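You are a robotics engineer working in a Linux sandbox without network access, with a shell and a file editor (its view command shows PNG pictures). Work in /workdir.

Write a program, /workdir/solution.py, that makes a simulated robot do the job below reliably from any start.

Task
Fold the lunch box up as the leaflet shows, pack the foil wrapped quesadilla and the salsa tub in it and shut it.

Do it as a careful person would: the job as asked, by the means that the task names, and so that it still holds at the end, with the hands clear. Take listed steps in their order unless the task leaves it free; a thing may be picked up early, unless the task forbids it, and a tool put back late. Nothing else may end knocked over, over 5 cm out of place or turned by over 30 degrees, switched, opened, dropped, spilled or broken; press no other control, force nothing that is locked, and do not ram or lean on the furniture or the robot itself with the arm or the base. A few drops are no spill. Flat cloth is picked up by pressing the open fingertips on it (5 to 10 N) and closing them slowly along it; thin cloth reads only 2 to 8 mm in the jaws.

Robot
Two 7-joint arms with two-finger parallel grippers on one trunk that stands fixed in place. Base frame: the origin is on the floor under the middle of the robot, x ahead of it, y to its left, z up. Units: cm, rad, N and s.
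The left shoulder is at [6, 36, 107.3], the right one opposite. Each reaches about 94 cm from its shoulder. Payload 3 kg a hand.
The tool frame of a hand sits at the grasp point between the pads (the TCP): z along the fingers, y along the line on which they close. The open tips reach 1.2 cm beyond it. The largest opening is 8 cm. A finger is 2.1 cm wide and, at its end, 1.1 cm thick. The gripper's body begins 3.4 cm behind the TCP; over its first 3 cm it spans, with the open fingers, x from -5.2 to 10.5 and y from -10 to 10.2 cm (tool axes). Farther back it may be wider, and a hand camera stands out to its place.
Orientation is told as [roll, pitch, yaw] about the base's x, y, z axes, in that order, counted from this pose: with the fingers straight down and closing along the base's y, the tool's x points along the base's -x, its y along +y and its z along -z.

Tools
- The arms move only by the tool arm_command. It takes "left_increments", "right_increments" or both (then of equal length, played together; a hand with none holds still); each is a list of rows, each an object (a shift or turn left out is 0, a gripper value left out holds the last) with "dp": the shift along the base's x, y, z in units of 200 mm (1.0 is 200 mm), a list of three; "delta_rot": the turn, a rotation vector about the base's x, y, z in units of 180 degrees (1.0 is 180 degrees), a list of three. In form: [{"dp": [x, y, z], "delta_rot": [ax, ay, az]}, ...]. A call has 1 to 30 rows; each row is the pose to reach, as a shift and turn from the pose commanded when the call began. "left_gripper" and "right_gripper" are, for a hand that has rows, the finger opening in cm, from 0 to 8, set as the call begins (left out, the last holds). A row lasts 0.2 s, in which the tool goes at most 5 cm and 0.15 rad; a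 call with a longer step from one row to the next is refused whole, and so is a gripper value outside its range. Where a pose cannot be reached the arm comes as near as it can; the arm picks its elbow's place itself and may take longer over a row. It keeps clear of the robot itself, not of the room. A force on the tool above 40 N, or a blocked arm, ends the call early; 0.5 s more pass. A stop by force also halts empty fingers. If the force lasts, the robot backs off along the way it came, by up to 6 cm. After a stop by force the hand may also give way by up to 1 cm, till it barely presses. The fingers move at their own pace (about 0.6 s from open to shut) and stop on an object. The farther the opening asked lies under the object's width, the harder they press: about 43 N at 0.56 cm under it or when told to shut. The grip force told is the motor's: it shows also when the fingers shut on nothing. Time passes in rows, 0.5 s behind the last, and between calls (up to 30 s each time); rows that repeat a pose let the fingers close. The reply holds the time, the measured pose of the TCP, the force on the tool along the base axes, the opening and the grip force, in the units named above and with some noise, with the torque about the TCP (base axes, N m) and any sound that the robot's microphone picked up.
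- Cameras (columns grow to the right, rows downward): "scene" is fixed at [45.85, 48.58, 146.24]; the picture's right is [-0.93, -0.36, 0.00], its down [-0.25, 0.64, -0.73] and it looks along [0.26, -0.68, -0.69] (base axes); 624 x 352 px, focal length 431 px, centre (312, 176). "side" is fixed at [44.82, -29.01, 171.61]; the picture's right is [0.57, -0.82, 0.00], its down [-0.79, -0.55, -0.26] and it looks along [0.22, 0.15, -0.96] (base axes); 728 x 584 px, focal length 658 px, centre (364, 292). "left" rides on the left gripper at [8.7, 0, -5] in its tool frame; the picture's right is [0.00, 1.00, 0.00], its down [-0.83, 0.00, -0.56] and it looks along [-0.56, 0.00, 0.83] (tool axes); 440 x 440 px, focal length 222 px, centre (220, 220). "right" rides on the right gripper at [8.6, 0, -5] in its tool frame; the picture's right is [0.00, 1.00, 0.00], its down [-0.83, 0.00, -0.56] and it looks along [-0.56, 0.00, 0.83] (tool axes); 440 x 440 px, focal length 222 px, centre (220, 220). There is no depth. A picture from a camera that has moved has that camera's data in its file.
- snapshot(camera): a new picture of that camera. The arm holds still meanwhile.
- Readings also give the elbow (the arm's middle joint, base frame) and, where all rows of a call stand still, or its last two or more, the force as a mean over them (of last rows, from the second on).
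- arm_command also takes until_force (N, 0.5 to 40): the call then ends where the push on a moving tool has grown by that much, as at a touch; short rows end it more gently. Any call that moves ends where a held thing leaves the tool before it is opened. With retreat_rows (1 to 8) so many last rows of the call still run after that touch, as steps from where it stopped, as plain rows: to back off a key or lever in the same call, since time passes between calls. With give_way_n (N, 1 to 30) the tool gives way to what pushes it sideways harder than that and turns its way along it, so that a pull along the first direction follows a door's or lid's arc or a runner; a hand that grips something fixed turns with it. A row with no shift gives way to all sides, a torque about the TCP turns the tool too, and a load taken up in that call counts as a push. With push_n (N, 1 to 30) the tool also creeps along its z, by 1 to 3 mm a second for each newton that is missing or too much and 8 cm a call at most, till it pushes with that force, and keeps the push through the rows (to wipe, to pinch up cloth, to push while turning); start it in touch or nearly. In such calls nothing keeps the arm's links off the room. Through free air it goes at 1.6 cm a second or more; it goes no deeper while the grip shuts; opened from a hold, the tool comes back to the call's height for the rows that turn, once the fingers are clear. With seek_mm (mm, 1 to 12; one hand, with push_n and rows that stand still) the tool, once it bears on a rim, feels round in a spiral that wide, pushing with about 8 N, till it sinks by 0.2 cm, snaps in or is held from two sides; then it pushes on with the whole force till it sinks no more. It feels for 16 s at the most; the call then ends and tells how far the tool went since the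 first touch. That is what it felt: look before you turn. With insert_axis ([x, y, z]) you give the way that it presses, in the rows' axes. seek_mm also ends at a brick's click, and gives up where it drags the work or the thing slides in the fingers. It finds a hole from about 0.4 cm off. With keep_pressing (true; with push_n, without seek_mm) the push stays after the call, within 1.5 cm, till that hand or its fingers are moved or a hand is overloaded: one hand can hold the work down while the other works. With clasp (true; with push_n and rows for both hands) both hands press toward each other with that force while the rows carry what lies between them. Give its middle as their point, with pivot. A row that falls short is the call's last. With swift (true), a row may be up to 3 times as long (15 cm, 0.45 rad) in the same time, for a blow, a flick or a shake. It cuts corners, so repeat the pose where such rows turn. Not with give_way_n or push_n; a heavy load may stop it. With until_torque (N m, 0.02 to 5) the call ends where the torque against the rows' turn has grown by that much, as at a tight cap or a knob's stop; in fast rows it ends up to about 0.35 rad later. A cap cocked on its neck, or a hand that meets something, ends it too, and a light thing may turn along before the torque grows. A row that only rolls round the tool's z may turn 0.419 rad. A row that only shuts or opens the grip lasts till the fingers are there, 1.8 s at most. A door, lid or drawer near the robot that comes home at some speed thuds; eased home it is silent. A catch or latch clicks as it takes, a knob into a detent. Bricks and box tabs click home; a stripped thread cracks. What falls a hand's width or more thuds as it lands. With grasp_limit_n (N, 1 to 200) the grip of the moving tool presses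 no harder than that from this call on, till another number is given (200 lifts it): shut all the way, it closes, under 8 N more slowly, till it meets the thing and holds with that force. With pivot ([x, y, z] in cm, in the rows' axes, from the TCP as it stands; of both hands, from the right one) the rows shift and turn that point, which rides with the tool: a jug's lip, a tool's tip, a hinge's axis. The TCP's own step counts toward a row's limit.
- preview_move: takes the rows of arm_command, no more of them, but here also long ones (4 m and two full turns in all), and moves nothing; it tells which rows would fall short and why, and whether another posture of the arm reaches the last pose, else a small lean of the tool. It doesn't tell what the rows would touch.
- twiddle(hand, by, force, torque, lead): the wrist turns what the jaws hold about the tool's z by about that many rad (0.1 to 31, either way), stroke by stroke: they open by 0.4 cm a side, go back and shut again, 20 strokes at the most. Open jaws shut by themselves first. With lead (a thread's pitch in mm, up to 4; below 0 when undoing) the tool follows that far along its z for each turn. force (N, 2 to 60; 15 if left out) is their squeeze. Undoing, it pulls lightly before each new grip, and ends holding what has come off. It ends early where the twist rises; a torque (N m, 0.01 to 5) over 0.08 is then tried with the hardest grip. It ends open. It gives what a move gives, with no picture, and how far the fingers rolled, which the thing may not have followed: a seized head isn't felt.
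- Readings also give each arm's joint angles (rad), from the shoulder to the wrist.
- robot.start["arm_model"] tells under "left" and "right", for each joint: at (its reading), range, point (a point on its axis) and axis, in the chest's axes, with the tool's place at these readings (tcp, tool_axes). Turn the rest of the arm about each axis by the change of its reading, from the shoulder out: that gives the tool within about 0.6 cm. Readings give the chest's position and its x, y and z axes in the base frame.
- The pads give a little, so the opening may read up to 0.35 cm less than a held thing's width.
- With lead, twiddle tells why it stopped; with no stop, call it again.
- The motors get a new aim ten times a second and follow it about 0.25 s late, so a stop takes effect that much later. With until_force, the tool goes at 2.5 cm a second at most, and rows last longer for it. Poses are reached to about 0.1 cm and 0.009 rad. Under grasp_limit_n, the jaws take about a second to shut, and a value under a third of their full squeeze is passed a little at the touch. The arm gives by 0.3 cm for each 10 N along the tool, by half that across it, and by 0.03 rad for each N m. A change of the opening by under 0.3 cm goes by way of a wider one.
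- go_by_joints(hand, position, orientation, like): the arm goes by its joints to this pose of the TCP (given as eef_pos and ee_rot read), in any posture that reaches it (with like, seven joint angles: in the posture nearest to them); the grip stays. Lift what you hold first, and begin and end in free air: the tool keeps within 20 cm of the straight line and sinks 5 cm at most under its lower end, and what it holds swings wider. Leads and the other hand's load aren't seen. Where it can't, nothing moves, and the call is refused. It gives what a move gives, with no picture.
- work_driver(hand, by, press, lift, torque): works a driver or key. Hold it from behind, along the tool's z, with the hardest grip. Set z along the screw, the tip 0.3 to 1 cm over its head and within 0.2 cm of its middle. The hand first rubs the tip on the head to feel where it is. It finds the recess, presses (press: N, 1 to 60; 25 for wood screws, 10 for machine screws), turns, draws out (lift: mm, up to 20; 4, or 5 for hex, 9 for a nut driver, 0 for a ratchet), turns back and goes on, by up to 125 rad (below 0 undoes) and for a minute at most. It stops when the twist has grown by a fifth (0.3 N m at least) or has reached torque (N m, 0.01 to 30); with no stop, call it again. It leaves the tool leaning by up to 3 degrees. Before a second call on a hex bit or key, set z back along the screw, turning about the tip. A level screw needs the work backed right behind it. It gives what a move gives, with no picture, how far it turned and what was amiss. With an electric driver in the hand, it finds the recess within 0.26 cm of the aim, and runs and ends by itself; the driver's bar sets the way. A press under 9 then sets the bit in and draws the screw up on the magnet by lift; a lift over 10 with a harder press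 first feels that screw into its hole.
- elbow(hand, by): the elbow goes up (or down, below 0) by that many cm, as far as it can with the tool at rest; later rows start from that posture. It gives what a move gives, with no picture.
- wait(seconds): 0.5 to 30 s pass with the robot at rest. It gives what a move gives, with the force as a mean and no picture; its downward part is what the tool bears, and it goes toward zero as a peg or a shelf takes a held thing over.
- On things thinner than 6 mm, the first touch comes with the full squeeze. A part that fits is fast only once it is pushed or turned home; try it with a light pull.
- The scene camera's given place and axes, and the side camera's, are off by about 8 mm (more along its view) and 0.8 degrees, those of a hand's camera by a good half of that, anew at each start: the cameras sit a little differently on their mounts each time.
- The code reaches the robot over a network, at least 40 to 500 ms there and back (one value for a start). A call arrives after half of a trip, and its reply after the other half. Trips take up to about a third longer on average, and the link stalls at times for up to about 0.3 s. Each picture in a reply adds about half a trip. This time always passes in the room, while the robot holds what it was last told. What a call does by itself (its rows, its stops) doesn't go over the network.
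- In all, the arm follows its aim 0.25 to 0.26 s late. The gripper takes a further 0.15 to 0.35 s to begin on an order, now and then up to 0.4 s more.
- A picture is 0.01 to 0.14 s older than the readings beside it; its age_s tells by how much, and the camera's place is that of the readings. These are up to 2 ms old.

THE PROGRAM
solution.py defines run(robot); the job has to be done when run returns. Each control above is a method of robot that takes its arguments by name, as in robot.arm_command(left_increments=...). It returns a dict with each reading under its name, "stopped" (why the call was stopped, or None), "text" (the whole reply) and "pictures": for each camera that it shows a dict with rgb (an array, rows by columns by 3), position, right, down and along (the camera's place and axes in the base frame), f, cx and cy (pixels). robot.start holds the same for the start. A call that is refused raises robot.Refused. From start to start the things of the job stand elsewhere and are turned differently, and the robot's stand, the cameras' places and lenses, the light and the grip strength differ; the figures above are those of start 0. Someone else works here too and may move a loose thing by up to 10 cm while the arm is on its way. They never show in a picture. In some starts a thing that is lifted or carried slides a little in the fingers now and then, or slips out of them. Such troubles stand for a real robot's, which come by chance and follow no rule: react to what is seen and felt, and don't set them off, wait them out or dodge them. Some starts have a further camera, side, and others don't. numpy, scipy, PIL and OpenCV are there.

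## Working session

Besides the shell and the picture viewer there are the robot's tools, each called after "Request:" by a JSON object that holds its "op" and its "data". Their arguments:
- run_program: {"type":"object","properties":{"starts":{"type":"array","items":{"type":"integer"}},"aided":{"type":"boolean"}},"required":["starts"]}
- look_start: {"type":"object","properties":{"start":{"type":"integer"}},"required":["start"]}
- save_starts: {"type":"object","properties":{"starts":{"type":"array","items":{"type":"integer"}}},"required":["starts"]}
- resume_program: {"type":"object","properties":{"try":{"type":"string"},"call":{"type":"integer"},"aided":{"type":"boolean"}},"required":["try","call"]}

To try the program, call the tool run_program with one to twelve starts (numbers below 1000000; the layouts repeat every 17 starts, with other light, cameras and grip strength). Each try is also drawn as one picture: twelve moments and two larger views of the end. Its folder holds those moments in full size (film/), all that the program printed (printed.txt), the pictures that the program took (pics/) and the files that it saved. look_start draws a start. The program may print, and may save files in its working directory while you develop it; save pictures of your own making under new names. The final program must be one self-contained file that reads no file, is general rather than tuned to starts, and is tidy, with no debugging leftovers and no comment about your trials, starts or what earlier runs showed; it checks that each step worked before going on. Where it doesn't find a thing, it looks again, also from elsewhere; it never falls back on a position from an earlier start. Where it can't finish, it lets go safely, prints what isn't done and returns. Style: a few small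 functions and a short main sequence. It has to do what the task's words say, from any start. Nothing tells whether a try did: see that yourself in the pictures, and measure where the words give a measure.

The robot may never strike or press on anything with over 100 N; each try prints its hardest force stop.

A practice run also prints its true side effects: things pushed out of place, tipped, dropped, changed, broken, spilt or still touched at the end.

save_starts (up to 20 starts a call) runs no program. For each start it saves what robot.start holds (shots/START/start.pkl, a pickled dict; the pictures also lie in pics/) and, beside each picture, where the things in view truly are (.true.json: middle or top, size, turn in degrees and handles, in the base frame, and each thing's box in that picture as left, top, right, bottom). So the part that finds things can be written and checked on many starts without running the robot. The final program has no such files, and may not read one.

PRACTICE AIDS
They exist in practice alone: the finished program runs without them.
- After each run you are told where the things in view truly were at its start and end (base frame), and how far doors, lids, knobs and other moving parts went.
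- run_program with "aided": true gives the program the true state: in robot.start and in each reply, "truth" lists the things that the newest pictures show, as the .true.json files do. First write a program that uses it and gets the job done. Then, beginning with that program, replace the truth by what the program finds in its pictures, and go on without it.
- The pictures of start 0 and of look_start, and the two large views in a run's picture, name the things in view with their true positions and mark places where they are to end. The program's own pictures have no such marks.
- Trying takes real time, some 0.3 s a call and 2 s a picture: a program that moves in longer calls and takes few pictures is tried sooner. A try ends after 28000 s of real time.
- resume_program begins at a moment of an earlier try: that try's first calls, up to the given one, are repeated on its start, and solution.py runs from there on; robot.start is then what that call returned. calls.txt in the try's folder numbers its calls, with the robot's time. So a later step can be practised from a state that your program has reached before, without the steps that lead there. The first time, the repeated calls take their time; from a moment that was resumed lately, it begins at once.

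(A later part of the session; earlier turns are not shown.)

```bash
cd /workdir && wc -l src/*.py && cat src/a_core.py src/b_sight.py
```

```text
  270 src/a_core.py
  268 src/b_sight.py
  110 src/c_job.py
  786 src/d_steps.py
  113 src/probe.py
    5 src/x1.py
    9 src/x2.py
   13 src/x3.py
 1574 total
"""Folds the flat lunch box up, packs the quesadilla and the salsa tub in it and shuts it.

Lengths are in cm, angles in degrees. Places on the box are given as (u, v, w): from the middle of its floor
toward the working arm's own side, toward the lid, and up. So one routine serves either arm.
"""
import re
from contextlib import suppress
from itertools import product

import cv2
import numpy as np
from scipy.optimize import least_squares
from scipy.spatial.transform import Rotation

X, Y, Z = np.eye(3)
DOWN = np.diag([-1., 1., -1.])


class Failed(Exception):
    """A step did not do what it should."""


def check(ok, problem):
    if not ok:
        raise Failed(problem)


# ---------------------------------------------------------------- geometry

def sind(a):
    return np.sin(np.radians(a))


def cosd(a):
    return np.cos(np.radians(a))


def wrap(a):
    return (a + 180) % 360 - 180


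def rot(axis, a):
    return Rotation.from_rotvec(np.radians(a) * axis).as_matrix()


def turn_between(start, end):
    return Rotation.from_matrix(end @ start.T).as_rotvec()


def hand(camera, lean=0., roll=0.):
    """Fingers down with the camera at this azimuth; lean tilts the wrist away from the camera, roll across it."""
    return rot(Z, camera + 180) @ rot(Y, lean) @ rot(X, roll) @ DOWN


def keyed(a, table):
    """The table's other columns, interpolated at a in its first."""
    first, *others = np.transpose(table)
    return [np.interp(a, first, column) for column in others]


class Frame:
    """A place and a turn on the table; with side -1 it is mirrored, for the left arm."""

    def __init__(self, origin, yaw, side=1):
        self.origin, self.yaw, self.side = np.array(origin, float), yaw, side
        self.axes = rot(Z, yaw) @ np.diag([side, 1, 1])

    def of(self, arm):
        return Frame(self.origin, self.yaw, arm.side)

    def point(self, local):
        return self.origin + np.asarray(local, float) @ self.axes.T

    def local(self, point):
        return (point - self.origin) @ self.axes

    def pose(self, local, turn, tool_point=(0, 0, 1.2)):
        """The tool pose that puts a point of the tool, by default the middle of its tips, at this place."""
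        turn = self.axes @ turn
        return self.point(local) - turn @ tool_point, turn @ np.diag([1, self.side, 1])

    def offset(self, pose, by):
        return pose[0] + self.axes @ by, pose[1]


# ---------------------------------------------------------------- arms

def rows_through(start, paths, step, turn):
    """Cuts the arms' paths into rows of poses that are at most step and turn apart."""
    rows = [start]
    for goals in zip(*paths):
        legs = [(p, R, q - p, turn_between(R, S)) for (p, R), (q, S) in zip(rows[-1], goals)]
        count = max(max(1, np.linalg.norm(d) / step, np.linalg.norm(r) / turn) for _, _, d, r in legs)
        for f in np.linspace(0, 1, int(np.ceil(count)) + 1)[1:]:
            rows.append([(p + f * d, Rotation.from_rotvec(f * r).as_matrix() @ R) for p, R, d, r in legs])
    return rows[1:]


class Rig:
    """The robot, its last reply and the clicks that it has heard."""

    def __init__(self, robot):
        self.robot, self.reply, self.clicks = robot, robot.start, 0
        self.left, self.right = self.arms = Arm(self, 'left', -1), Arm(self, 'right', 1)
        self.left.other, self.right.other = self.right, self.left

    def call(self, control, **arguments):
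        try:
            self.reply = {**self.reply, 'stopped': None, 'text': '', **getattr(self.robot, control)(**arguments)}
        except self.robot.Refused as refusal:
            raise Failed(f'the robot refused: {refusal}')
        self.clicks += ' '.join(re.findall('heard.*', self.reply['text'])).count('click')
        if self.reply['stopped']:
            for arm in self.arms:
                arm.aim = arm.pose
        return self.reply['stopped']

    def play(self, paths, step=4.5, turn=.14, jolts=0, **options):
        """Moves arms together along lists of poses.

        The move goes on after a thing has left the fingers, and after as many other stops as there may be jolts.
        """
        rows = rows_through([arm.aim for arm in paths], paths.values(), step, turn)
        while rows:
            part = rows[:30]
            for arm, poses in zip(paths, zip(*part)):
                p, R = arm.aim
                options[arm.name + '_increments'] = [
                    dict(dp=((q - p) / 20).tolist(), delta_rot=(turn_between(R, S) / np.pi).tolist()) for q, S in poses]
                arm.aim = poses[-1]
            stopped = self.call('arm_command', **options)
            if stopped:
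                jolts -= 'left the tool' not in stopped
                check(jolts >= 0, stopped)
                row = min([len(part), *map(int, re.findall(r'row (\d+)', stopped))])
                rows = rows_through([arm.aim for arm in paths], zip(*rows[row - 1:]), step, turn)
            else:
                rows = rows[30:]
        for arm in paths:
            miss = np.linalg.norm(arm.pose[0] - arm.aim[0])
            short = miss > 2 and 'push_n' not in options
            if short or 'push_n' in options or (miss > .4 and np.linalg.norm(arm.force) < 3):
                arm.find_aim()
            check(not short, f'the {arm.name} arm fell short')


class Arm:
    def __init__(self, rig, name, side):
        self.rig, self.name, self.side = rig, name, side
        self.aim = self.pose

    def reading(self, name):
        return np.array(self.rig.reply[f'{self.name}_{name}'], float)

    @property
    def pose(self):
        return self.reading('eef_pos'), Rotation.from_euler('xyz', self.reading('ee_rot')).as_matrix() @ DOWN

    @property
    def force(self):
        return self.reading('contact_force')

    @property
    def gap(self):
        return float(self.reading('finger_gap'))

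    def find_aim(self):
        """The motors aim at the measured pose, less what the arm gives under its load."""
        p, R = self.pose
        self.aim = p - R @ (self.force @ R * [.015, .015, .03]), R

    def move(self, *path, grip=None, **options):
        if grip is not None:
            options[self.name + '_gripper'] = min(grip, 8)
        self.rig.play({self: path}, **options)

    def stay(self, rows=2, **options):
        self.move(*[self.aim] * rows, **options)

    def shift(self, by, **options):
        self.move((self.aim[0] + by, self.aim[1]), **options)

    def reach(self, *path, **options):
        """Moves, then takes out the error that is left."""
        self.move(*path, **options)
        if np.linalg.norm(self.pose[0] - path[-1][0]) > .07:
            self.aim = self.pose
            self.move(path[-1])

    def feel(self, *path):
        """Goes slowly along a path. Tells whether it got to the end without meeting anything."""
        with suppress(Failed):
            self.move(*path, step=.35, until_force=5)
            return True

    def chain(self, angles):
        """The tool's place and axes, and the places of the joints, at these joint angles."""
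        start = self.rig.robot.start
        model, place, turn, joints = start['arm_model'][self.name], np.array(start['chest position']), np.eye(3), []
        for axis, point, a in zip(np.array(model['axis']), model['point'], angles - model['at']):
            joints.append(place + turn @ point)
            turn = turn @ rot(axis, np.degrees(a))
            place = joints[-1] - turn @ point
        return place + turn @ model['tcp'], turn @ np.transpose(model['tool_axes']), joints

    def posture(self, pose, elbow_out, twist):
        """Joint angles for a pose, with the elbow that far outside the upright plane through shoulder and tool.

        The forearm's twist is near the given one, or with None for the elbow just that.
        """
        (p, R), k = pose, -self.side
        low, high = np.transpose(self.rig.robot.start['arm_model'][self.name]['range'])
        shoulder = self.chain(low)[2][1]
        bearing = np.arctan2(p[1] - shoulder[1], p[0] - shoulder[0])
        roll = (k * (np.arctan2(R[1, 0], R[0, 0]) - bearing) + np.pi - 2.35) % (2 * np.pi) - 3.93
        usual = np.array([-k * bearing, .3, 0, 2.2, twist, .6, roll - twist])
        outward = k * np.array([-np.sin(bearing), np.cos(bearing), 0])

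        def misfit(angles):
            place, axes, joints = self.chain(angles)
            swivel = angles[4] - usual[4] if elbow_out is None else .2 * ((joints[3] - shoulder) @ outward - elbow_out)
            return np.r_[place - p, 20 * turn_between(R, axes), swivel, .05 * (angles - usual)]
        first = np.clip(usual, low + .1, high - .1)
        return least_squares(misfit, first, bounds=(low + .05, high - .05), xtol=1e-4, ftol=1e-4).x

    def fly(self, pose, via=0 * Z, grip=None, elbow_out=0., twist=0., rise=True):
        """Goes by the joints to a place off the pose, in a posture fit for the work there, and straight on to it."""
        over = pose[0] + via
        if rise and self.aim[0][2] < over[2] - .5:
            self.shift((over[2] - self.aim[0][2]) * Z)
        if grip is not None and abs(self.gap - grip) > .3:
            self.stay(grip=grip)
        stopped = self.rig.call('go_by_joints', hand=self.name, position=over.tolist(),
                                orientation=Rotation.from_matrix(pose[1] @ DOWN).as_euler('xyz').tolist(),
                                like=self.posture(pose, elbow_out, twist).tolist())
        self.aim = self.pose
        check(not stopped, stopped)
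        if via.any():
            self.move(pose)

    def rise(self, height):
        """Goes straight up, a little at a time, and does not let the elbow swing out."""
        for z in np.arange(height, self.aim[0][2] + .5, -4)[::-1]:
            if abs(self.reading('elbow')[1]) > 40:
                self.rig.call('elbow', hand=self.name, by=30)
            self.shift((z - self.aim[0][2]) * Z)

    def press(self, newtons):
        """From 5 mm above the card, presses on it with this force and none sideways."""
        self.shift(-(.5 + newtons / 50) * Z, step=.2)
        for _ in range(3):
            error = self.force - newtons * Z
            if np.abs(error).max() < 2.2:
                break
            self.move(*[(self.aim[0] + np.clip(error / [50, 50, 32], -.4, .4), self.aim[1])] * 3)

    def bear_down(self, newtons):
        """Presses straight down and keeps that up till the hand is moved again."""
        self.stay(8, push_n=newtons, insert_axis=[0, 0, -1], keep_pressing=True)

    def ease_off(self, newtons):
        """Lifts the hand by small steps till it presses down no harder than this."""
        for _ in range(15):
            if self.force[2] > newtons:
                higher = self.aim[0] + np.clip((self.force[2] - newtons) / 30, .05, .3) * Z
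                self.move(*[(higher, self.aim[1])] * 5, jolts=1)

    def let_go(self, back, gap):
        self.stay(grip=gap, grasp_limit_n=200)
        self.shift(-back * self.aim[1][:, 2])


# ---------------------------------------------------------------- shapes

def mirrored(half):
    return half + [(-u, v) for u, v in half[::-1]]


def rectangle(x0, x1, y0, y1):
    return np.array([(x0, y0), (x1, y0), (x1, y1), (x0, y1)])


def lunch_box():
    """Each panel's parent, a point and the direction of its crease, its outline in the flat blank and its faces."""
    panels = {
        'floor': (None, (0, 0), X, mirrored([(8.33, -5.27), (8.33, 5.27)])),
        'front': ('floor', (0, -5.27), -X, mirrored([(8, -10.25), (8, -5.27)])),
        'back': ('floor', (0, 5.27), X, mirrored([(8, 5.27), (8, 10.33)])),
        'lid': ('back', (0, 10.33), X, mirrored([(7.2, 10.33), (7.2, 20.5)])),
        'tuck': ('lid', (0, 20.5), X, mirrored([(6.7, 20.5), (6.7, 23.2), (6.1, 24.45), (4.8, 25)]))}
    ear = [(8, 5.55), (12.5, 5.55), (12.87, 5.95), (12.87, 8.55), (10.4, 10.05), (8, 10.2)]
    wing = [(7.2, 10.55), (8.65, 10.95), (10.1, 12.65), (11.4, 15), (11.4, 18.55), (7.2, 19.9)]
    for side, k in (('left ', -1), ('right ', 1)):
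        for name, parent, crease, outline in (
                ('side', 'floor', 8.33, [(8.33, -5.4), (13.43, -5.4), (13.43, 5.4), (8.33, 5.4)]),
                ('rim', side + 'side', 13.43, [(13.43, -5.05), (14.11, -5.05), (14.11, 5.05), (13.43, 5.05)]),
                ('inner', side + 'rim', 14.11, [(14.11, -5.05), (19.15, -4.7), (19.15, 4.7), (14.11, 5.05)]),
                ('front ear', 'front', 8, [(u, -v) for u, v in ear]),
                ('back ear', 'back', 8, ear),
                ('wing', 'lid', 7.2, wing)):
            panels[side + name] = (parent, (k * crease, 0), -k * Y, [(k * u, v) for u, v in outline])
    return {name: (*panel, (0, .3)) for name, panel in panels.items()}


def lying(outline, faces):
    return {'floor': (None, (0, 0), X, outline, faces)}


class Thing:
    """A thing of convex panels, where it is believed to be and how far each crease is folded."""

    def __init__(self, name, panels, frame=None):
        self.name, self.panels, self.frame = name, panels, frame
        self.folds, self.height = dict.fromkeys(panels, 0.), panels['floor'][-1][1]

    def corners(self, frame, folds):
        """For each panel, the corners of its two faces."""
        placed, result = {None: (frame.origin, frame.axes)}, []
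        for name, (parent, crease, axis, outline, faces) in self.panels.items():
            (p, R), turn, pivot = placed[parent], rot(axis, folds[name]), np.array([*crease, .15])
            p, R = placed[name] = p + R @ (pivot - turn @ pivot), R @ turn
            result.append(p + np.array([[(u, v, w) for u, v in outline] for w in faces]) @ R.T)
        return result

    @property
    def outline(self):
        return self.corners(self.frame, self.folds)[0][0]


TUB = lying([(2.1 * cosd(a), 2.1 * sind(a)) for a in range(0, 360, 20)], (1.7, 2))
QUESADILLA = lying([(4.4 * cosd(a), 4.6 * sind(a) - 2.3) for a in range(0, 181, 20)], (1.3, 1.7))


# ---------------------------------------------------------------- sight

class Picture:
    """A hand camera's picture as warmth: 1 on the table's wood, 0 on white card or foil."""

    def __init__(self, data, camera, gap=0.):
        self.camera, self.gap, self.place, self.focal = camera, gap, np.array(data['position']), data['f']
        self.axes = np.array([data['right'], data['down'], data['along']])
        self.centre = np.array([data['cx'], data['cy']]) - .5
        red, green, blue = cv2.split(np.log(cv2.GaussianBlur(np.float32(data['rgb']), (0, 0), .7) + 6))
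        self.colour, self.shade = red - blue, (red + green + blue) / 3

    def pixels(self, points, error):
        """Projects points; error is the camera's shift and small turn on its mount."""
        seen = (points - self.place) @ self.axes.T
        seen = seen + error[:3] + np.cross(np.radians(error[3:]), seen)
        return self.centre + self.focal * seen[..., :2] / np.maximum(seen[..., 2:], .1)

    def warmth(self, pixels, wood):
        """NaN outside the picture and where the hand's own fingers may be."""
        x, y = np.float32(np.moveaxis(pixels, -1, 0))
        colour = cv2.remap(self.colour, x, y, cv2.INTER_LINEAR)
        aside = abs(x - self.centre[0])
        lowest = self.centre[1] + self.focal * np.where(aside < .043 * self.gap * self.focal, .75, .3)
        inside = (aside < self.centre[0] - 1) & (y > 1) & (y < lowest)
        return np.where(inside, 1 + (colour - wood) / .4, np.nan)


def like_wood(warmth):
    return 1.5 - 2.5 * abs(warmth - 1)


class Sight:
    """Finds things by their outlines against the wood, and learns how the cameras sit on the hands."""

    CELL = .4

    def __init__(self):
        self.error = dict(left=np.zeros(6), right=np.zeros(6))
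        self.wood, self.table = {}, 74.
        self.xs, self.ys = np.arange(10, 100, self.CELL), np.arange(-80, 45, self.CELL)

    def learn_wood(self, pictures):
        for camera in self.error:
            colours = np.array([p.colour[:len(p.colour) * 2 // 3] for p in pictures if p.camera == camera])
            counts, bins = np.histogram(colours, 50, (.2, .7))
            peak = bins[np.convolve(counts, np.ones(9), 'same').argmax()]
            self.wood[camera] = np.median(colours[abs(colours - peak) < .1])

    def map(self, pictures, height, measure):
        """A measure of the warmth all over a level plane, averaged over the pictures with the nearest foremost."""
        grid = np.stack(np.broadcast_arrays(self.xs[:, None], self.ys, self.table + height), -1)
        warmth = np.array([p.warmth(p.pixels(grid, self.error[p.camera]), self.wood[p.camera]) for p in pictures])
        weights = np.isfinite(warmth) * [(np.linalg.norm(grid - p.place, axis=2) / 40) ** -6 for p in pictures]
        return np.float32(np.nansum(weights * measure(warmth).clip(0, 1), 0) / (weights.sum(0) + 1e-3))

    def table_sides(self, pictures):
        """The x of the table's front edge and the y of its right end."""
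        bare = self.map(pictures, 0, like_wood)
        rise = np.r_[-np.ones(5), np.ones(5)]
        front = np.correlate(bare[:, abs(self.ys) < 35].mean(1), rise, 'same')[self.xs < 55].argmax()
        right = np.correlate(bare[front:front + 75].mean(0), rise, 'same')[self.ys < -35].argmax()
        return self.xs[front] - self.CELL / 2, self.ys[right] - self.CELL / 2

    def search(self, thing, pictures, yaws, blocked=()):
        """The best match of the thing's footprint on the whole table, as score and frame."""
        large = len(thing.panels) > 1
        pale = self.map(pictures, thing.height, lambda warmth: 1.5 - 2 * warmth if large else .65 - .7 * warmth)
        for outline in blocked:
            cv2.fillConvexPoly(pale, self.cells(outline), 0, shift=4)
        best, half = (-1, None), 70 if large else 20
        for yaw in yaws:
            inside = np.zeros((2 * half + 1,) * 2, np.float32)
            for corners in thing.corners(Frame((0, 0, 0), yaw), thing.folds):
                if corners[..., 2].max() < 2.5:
                    cv2.fillConvexPoly(inside, self.cells(corners[0], -half * self.CELL), 1, shift=4)
            ring = cv2.dilate(inside, cv2.getStructuringElement(cv2.MORPH_ELLIPSE, (5, 5))) - inside
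            score = cv2.filter2D(pale, -1, inside / inside.sum() - ring / ring.sum())
            i, j = np.unravel_index(score.argmax(), score.shape)
            if score[i, j] > best[0]:
                best = score[i, j], Frame((self.xs[i], self.ys[j], self.table), yaw)
        return best

    def fills_outline(self, thing, picture):
        """Tells whether the top of a lying thing shows pale all over where it is believed to be."""
        top = thing.corners(thing.frame, thing.folds)[0][1]
        points = top.mean(0) + np.linspace(.4, .9, 6)[:, None, None] * (top - top.mean(0))
        warmth = picture.warmth(picture.pixels(points, self.error[picture.camera]), self.wood[picture.camera])
        return (warmth < .6).sum() > .85 * np.isfinite(warmth).sum()

    def spot(self, picture, frame, first):
        """The place on the box's floor, from u = first on, where a thing breaks the card's even shade, or None."""
        places = frame.point(np.moveaxis(np.mgrid[first:8.4:.25, -3.25:3.3:.25, 1.1:2], 0, -1)[:, :, 0])
        x, y = np.float32(np.moveaxis(picture.pixels(places, self.error[picture.camera]), -1, 0))
        grain = abs(cv2.Sobel(cv2.remap(picture.shade, x, y, cv2.INTER_LINEAR), -1, 1, 1))
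        grain = cv2.GaussianBlur(np.clip(grain / .032 - .25, 0, 1), (0, 0), 5, borderType=cv2.BORDER_CONSTANT)
        weights = np.maximum(grain - .5 * grain.max(), 0)
        return np.average(places.reshape(-1, 3), 0, weights.ravel()) if grain.max() > .33 else None

    def paint(self, image, outline, value):
        """Fills an outline on a map, with a margin."""
        cv2.fillConvexPoly(image, self.cells(outline), value, shift=4)
        cv2.polylines(image, [self.cells(outline)], True, value, 7, shift=4)

    def cells(self, points, corner=None):
        return np.int32(16 * (points[:, :2] - (corner or (self.xs[0], self.ys[0])))[:, ::-1] / self.CELL)

    def edges(self, corners, picture, reach):
        """Pairs points on the expected outline with the nearest change from card to wood across it."""
        polygons = [picture.pixels(c, self.error[picture.camera]).clip(-3000, 3000) for c in corners]
        covered, samples, first = np.zeros(picture.colour.shape, np.uint8), [], 0
        for solid, polygon in zip(corners, polygons):
            cv2.fillConvexPoly(covered, cv2.convexHull(np.int32(16 * polygon.reshape(-1, 2))), 1, shift=4)
            count = solid.shape[1]
            for a, b in zip(range(count), np.roll(range(count), -1)):
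                along = polygon[1, b] - polygon[1, a]
                normal = np.array([along[1], -along[0]]) / (np.linalg.norm(along) + 1e-9)
                normal *= np.sign(normal @ (polygon[1, a] - polygon[1].mean(0)))
                face = first + count * int(normal @ (polygon[1, a] - polygon[0, a]) > 0)
                number = 1 + int(min(np.linalg.norm(solid[0, b] - solid[0, a]) / .6, np.linalg.norm(along) / 3))
                samples += [(face + a, face + b, (i + .5) / number, *normal) for i in range(number)]
            first += 2 * count
        samples = np.reshape(samples, (-1, 5))
        at, normals = picture.pixels(on_edges(corners, samples), self.error[picture.camera]), samples[:, 3:]
        offsets = np.arange(-reach - 2, reach + 2.1, .5)
        lines = np.float32(at[:, None] + normals[:, None] * offsets[:, None])
        profile = picture.warmth(lines, self.wood[picture.camera]).clip(-.4, 1.2)
        hidden = cv2.remap(covered, lines[..., 0], lines[..., 1], cv2.INTER_NEAREST)[:, abs(offsets - 3) < 1.1].any(1)
        visible = ~hidden & np.isfinite(profile[:, abs(offsets) < 3]).all(1)
        rise = np.nan_to_num(np.diff(profile))
        step = cv2.filter2D(rise, -1, np.array([[.3, .7, 1, 1, 1, 1, 1, .7, .3]]), borderType=cv2.BORDER_CONSTANT)
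        middles = offsets[1:] - .25
        peak = (step - .15 * abs(middles) / reach).argmax(1)
        weights = np.maximum(rise, 0) * (abs(middles - middles[peak, None]) < 2.1) + 1e-9
        found = visible & (step[np.arange(len(peak)), peak] > .28)
        targets = (at * normals).sum(1) + weights @ middles / weights.sum(1)
        return samples[found], targets[found], visible.sum()

    def fit(self, thing, pictures, creases=(), reaches=(16, 8, 4, 3), calibrate=False):
        """Moves the thing and these creases onto the pictured outline. Returns the share of it that matches."""
        frame, folds = thing.frame, thing.folds
        first = np.r_[frame.origin[:2], frame.yaw, [folds[c] for c in creases]]
        doubt = np.r_[3, 3, 10, [15] * len(creases)]
        if calibrate:
            first, doubt = np.r_[first, np.zeros(12)], np.r_[doubt, [.35] * 12]

        def place(x):
            if calibrate:
                self.error = dict(left=x[-12:-6], right=x[-6:])
            thing.frame, thing.folds = Frame((*x[:2], self.table), x[2]), {**folds, **dict(zip(creases, x[3:]))}
            return thing.corners(thing.frame, thing.folds)

        def misfit(x):
            corners = place(x)
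            errors = [(p.pixels(on_edges(corners, samples), self.error[p.camera]) * samples[:, 3:]).sum(1) - targets
                      for p, (samples, targets, _) in zip(pictures, pairs)]
            return np.concatenate(errors + [(x - first) / doubt])
        x = first
        for reach in reaches:
            corners = place(x)
            pairs = [self.edges(corners, p, reach) for p in pictures]
            x = least_squares(misfit, x, loss='cauchy', f_scale=reach / 4, x_scale=doubt, max_nfev=8).x
            x = x.clip(first - 4 * doubt, first + 4 * doubt)
        slack = np.repeat([1 + .15 * p.focal / np.linalg.norm(p.place - frame.origin) for p in pictures],
                          [len(samples) for samples, _, _ in pairs])
        return (abs(misfit(x)[:-len(x)]) < slack).sum() / (6 + sum(visible for _, _, visible in pairs))

    def shows_folded(self, thing, picture, crease):
        """Tells whether the picture agrees better with the crease folded, as believed, than with it flat."""
        def agreement(folds):
            samples, _, visible = self.edges(thing.corners(thing.frame, folds), picture, 3)
            return 2 * len(samples) - visible
        return agreement(thing.folds) > agreement({**thing.folds, crease: 0})

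    def best_fit(self, thing, pictures, creases, guesses):
        """Fits the thing from each guess at its frame and folds, till one matches well. The first wins a near tie."""
        results = []
        for thing.frame, thing.folds in guesses:
            results.append((self.fit(thing, pictures, creases) + .03 * (not results), thing.frame, thing.folds))
            if results[-1][0] > .87:
                break
        match, thing.frame, thing.folds = max(results, key=lambda result: result[0])
        return match

    def find_again(self, thing, pictures, creases):
        """Tries other angles for these creases, then other places nearby. Tells whether it found the thing."""
        frame, folds = thing.frame, thing.folds
        shifts = sorted(product(range(-8, 9, 4), range(-8, 9, 4), [0]), key=np.linalg.norm)
        places = [Frame(frame.origin + shift, frame.yaw + turn) for turn in (0, -20, 20) for shift in shifts]
        for tried in (places[:1], places):
            self.best_fit(thing, pictures[-2:], (), [(place, folds) for place in tried])
            for crease in creases:
                guesses = [(thing.frame, {**thing.folds, crease: a}) for a in (thing.folds[crease], 10, 35, 60, 85)]
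                match = self.best_fit(thing, pictures, [crease], guesses)
            if match > .6:
                return True
        thing.frame, thing.folds = frame, folds
        return False


def on_edges(corners, samples):
    """The points that samples name by two corners and a fraction of the way between them."""
    points = np.vstack([c.reshape(-1, 3) for c in corners])
    start, end = points[samples[:, :2].T.astype(int)]
    return start + samples[:, 2:3] * (end - start)
```

```bash
cd /workdir && cat src/c_job.py
```

```text
# ---------------------------------------------------------------- keeping track of things

class Job(Rig):
    """The robot with what it knows of the table, the box, the side in it of each packed food, and what it holds."""

    def __init__(self, robot):
        super().__init__(robot)
        self.sight, self.box = Sight(), Thing('lunch box', lunch_box())
        self.quesadilla, self.tub = self.food = Thing('quesadilla', QUESADILLA), Thing('salsa tub', TUB)
        self.pictures, self.packed = [], {}
        self.holder = self.grip = self.carried = self.edge = self.right_end = self.bare = None

    def call(self, control, **arguments):
        stopped, holder = super().call(control, **arguments), self.holder
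        if holder and (holder.gap < .12 or f'{holder.name} hand): the held thing left' in (stopped or '')):
            self.holder = self.grip = None
            raise Failed('the box slipped out')
        return stopped

    def at(self, x, y):
        """The frame of a box that stands there, square to the robot."""
        return Frame((x, y, self.sight.table), -90)

    def frame(self, arm):
        return self.box.frame.of(arm)

    def snap(self, *arms, gap=0.):
        pictures = []
        for arm in arms:
            self.call('snapshot', camera=arm.name)
            pictures.append(Picture(self.reply['pictures'][arm.name], arm.name, gap))
        return pictures

    def survey(self):
        """Pictures the table all round from above."""
        def pose(arm, camera):
            return self.at(50, -10).of(arm).pose((19, 0, 28), hand(camera))
        for arm in self.arms:
            arm.fly(pose(arm, 270), grip=8)
        self.pictures = []
        for camera in (200, 270, 450, 360):
            self.play({arm: [pose(arm, 360), pose(arm, camera)] if camera == 450 else [pose(arm, camera)]
                       for arm in self.arms})
            self.pictures += self.snap(*self.arms)

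    def find_box(self, pictures, creases=(), spread=40, **options):
        box = self.box
        yaws = np.arange(-spread, spread, 4) + (box.frame.yaw if box.frame else 0)
        box.frame = self.sight.search(box, pictures, yaws)[1]
        check(self.sight.fit(box, pictures, creases, **options) > .5, 'the box is not in sight')

    def others(self, food):
        """The rest of the food that is known to lie on the table."""
        return [other for other in self.food if other.frame and other not in (food, *self.packed)]

    def find_food(self, food, pictures):
        """Searches all of the table that the right arm serves, except where the other things are."""
        panels = self.box.corners(self.box.frame, self.box.folds)
        blocked = [corners[0] for corners in panels if corners[..., 2].min() < self.sight.table + 1]
        blocked += [other.outline for other in self.others(food)]
        blocked += [rectangle(0, 120, 10, 60), rectangle(0, 120, -90, self.right_end), rectangle(0, self.edge, -90, 60)]
        yaws, before, found = range(0, 360, 10) if food is self.quesadilla else [0], food.frame, []
        for _ in range(4):
            score, food.frame = self.sight.search(food, pictures, yaws, blocked)
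            blocked.append(food.outline)
            found.append((self.sight.fit(food, pictures, reaches=(8, 5, 4)) * (score > .2), food.frame))
            if found[-1][0] > .75:
                break
        _, food.frame = max((.64, before), *found, key=lambda result: result[0])
        check(food.frame is not before, f'the {food.name} is not in sight')

    def find_in_box(self, food):
        """Tells whether the food has fallen into the part of the open box that should still be empty."""
        self.view(self.left, 17.5)
        frame = self.look(self.left, fly=False).of(self.right)
        place = self.sight.spot(*self.snap(self.left), frame, 1.4 if self.packed else -3.9)
        if place is not None:
            food.frame = Frame((*place[:2], self.sight.table), 0)
        return place is not None

    def find_loose_food(self):
        """Finds the food that is not packed, and maps where the table would be bare without it."""
        self.bare = np.uint8(self.sight.map(self.pictures, 0, like_wood) > .4)
        loose = [food for food in self.food if food not in self.packed]
        for food in loose:
            if not (food is loose[0] and self.box.folds['left inner'] and self.find_in_box(food)):
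                self.find_food(food, [picture for picture in self.pictures if picture.camera == 'right'])
                self.sight.paint(self.bare, food.outline, 1)

    def park(self, arm):
        arm.fly(self.at(52, -10).of(arm).pose((23, 0, 23), hand(0)))

    def view(self, arm, u=15., rise=True):
        x, y, _ = self.box.frame.origin
        arm.fly(self.at(np.clip(x + 2, 44, 56), y).of(arm).pose((u, 0, 23), hand(0)), elbow_out=1 - arm.side, rise=rise)

    def look(self, arm, expected=None, folded=(), fly=True):
        """Measures where the box is and the creases for which an angle is expected, and checks the folded ones."""
        if fly:
            self.view(arm)
        box, pictures = self.box, self.snap(arm)
        box.folds.update(expected or {})
        check(self.sight.fit(box, pictures, list(expected or ())) > .5, 'the box is not as expected')
        for crease in folded:
            if not self.sight.shows_folded(box, pictures[0], crease):
                box.folds[crease] = 0
                raise Failed(f'the {crease} is not folded')
        return self.frame(arm)
```

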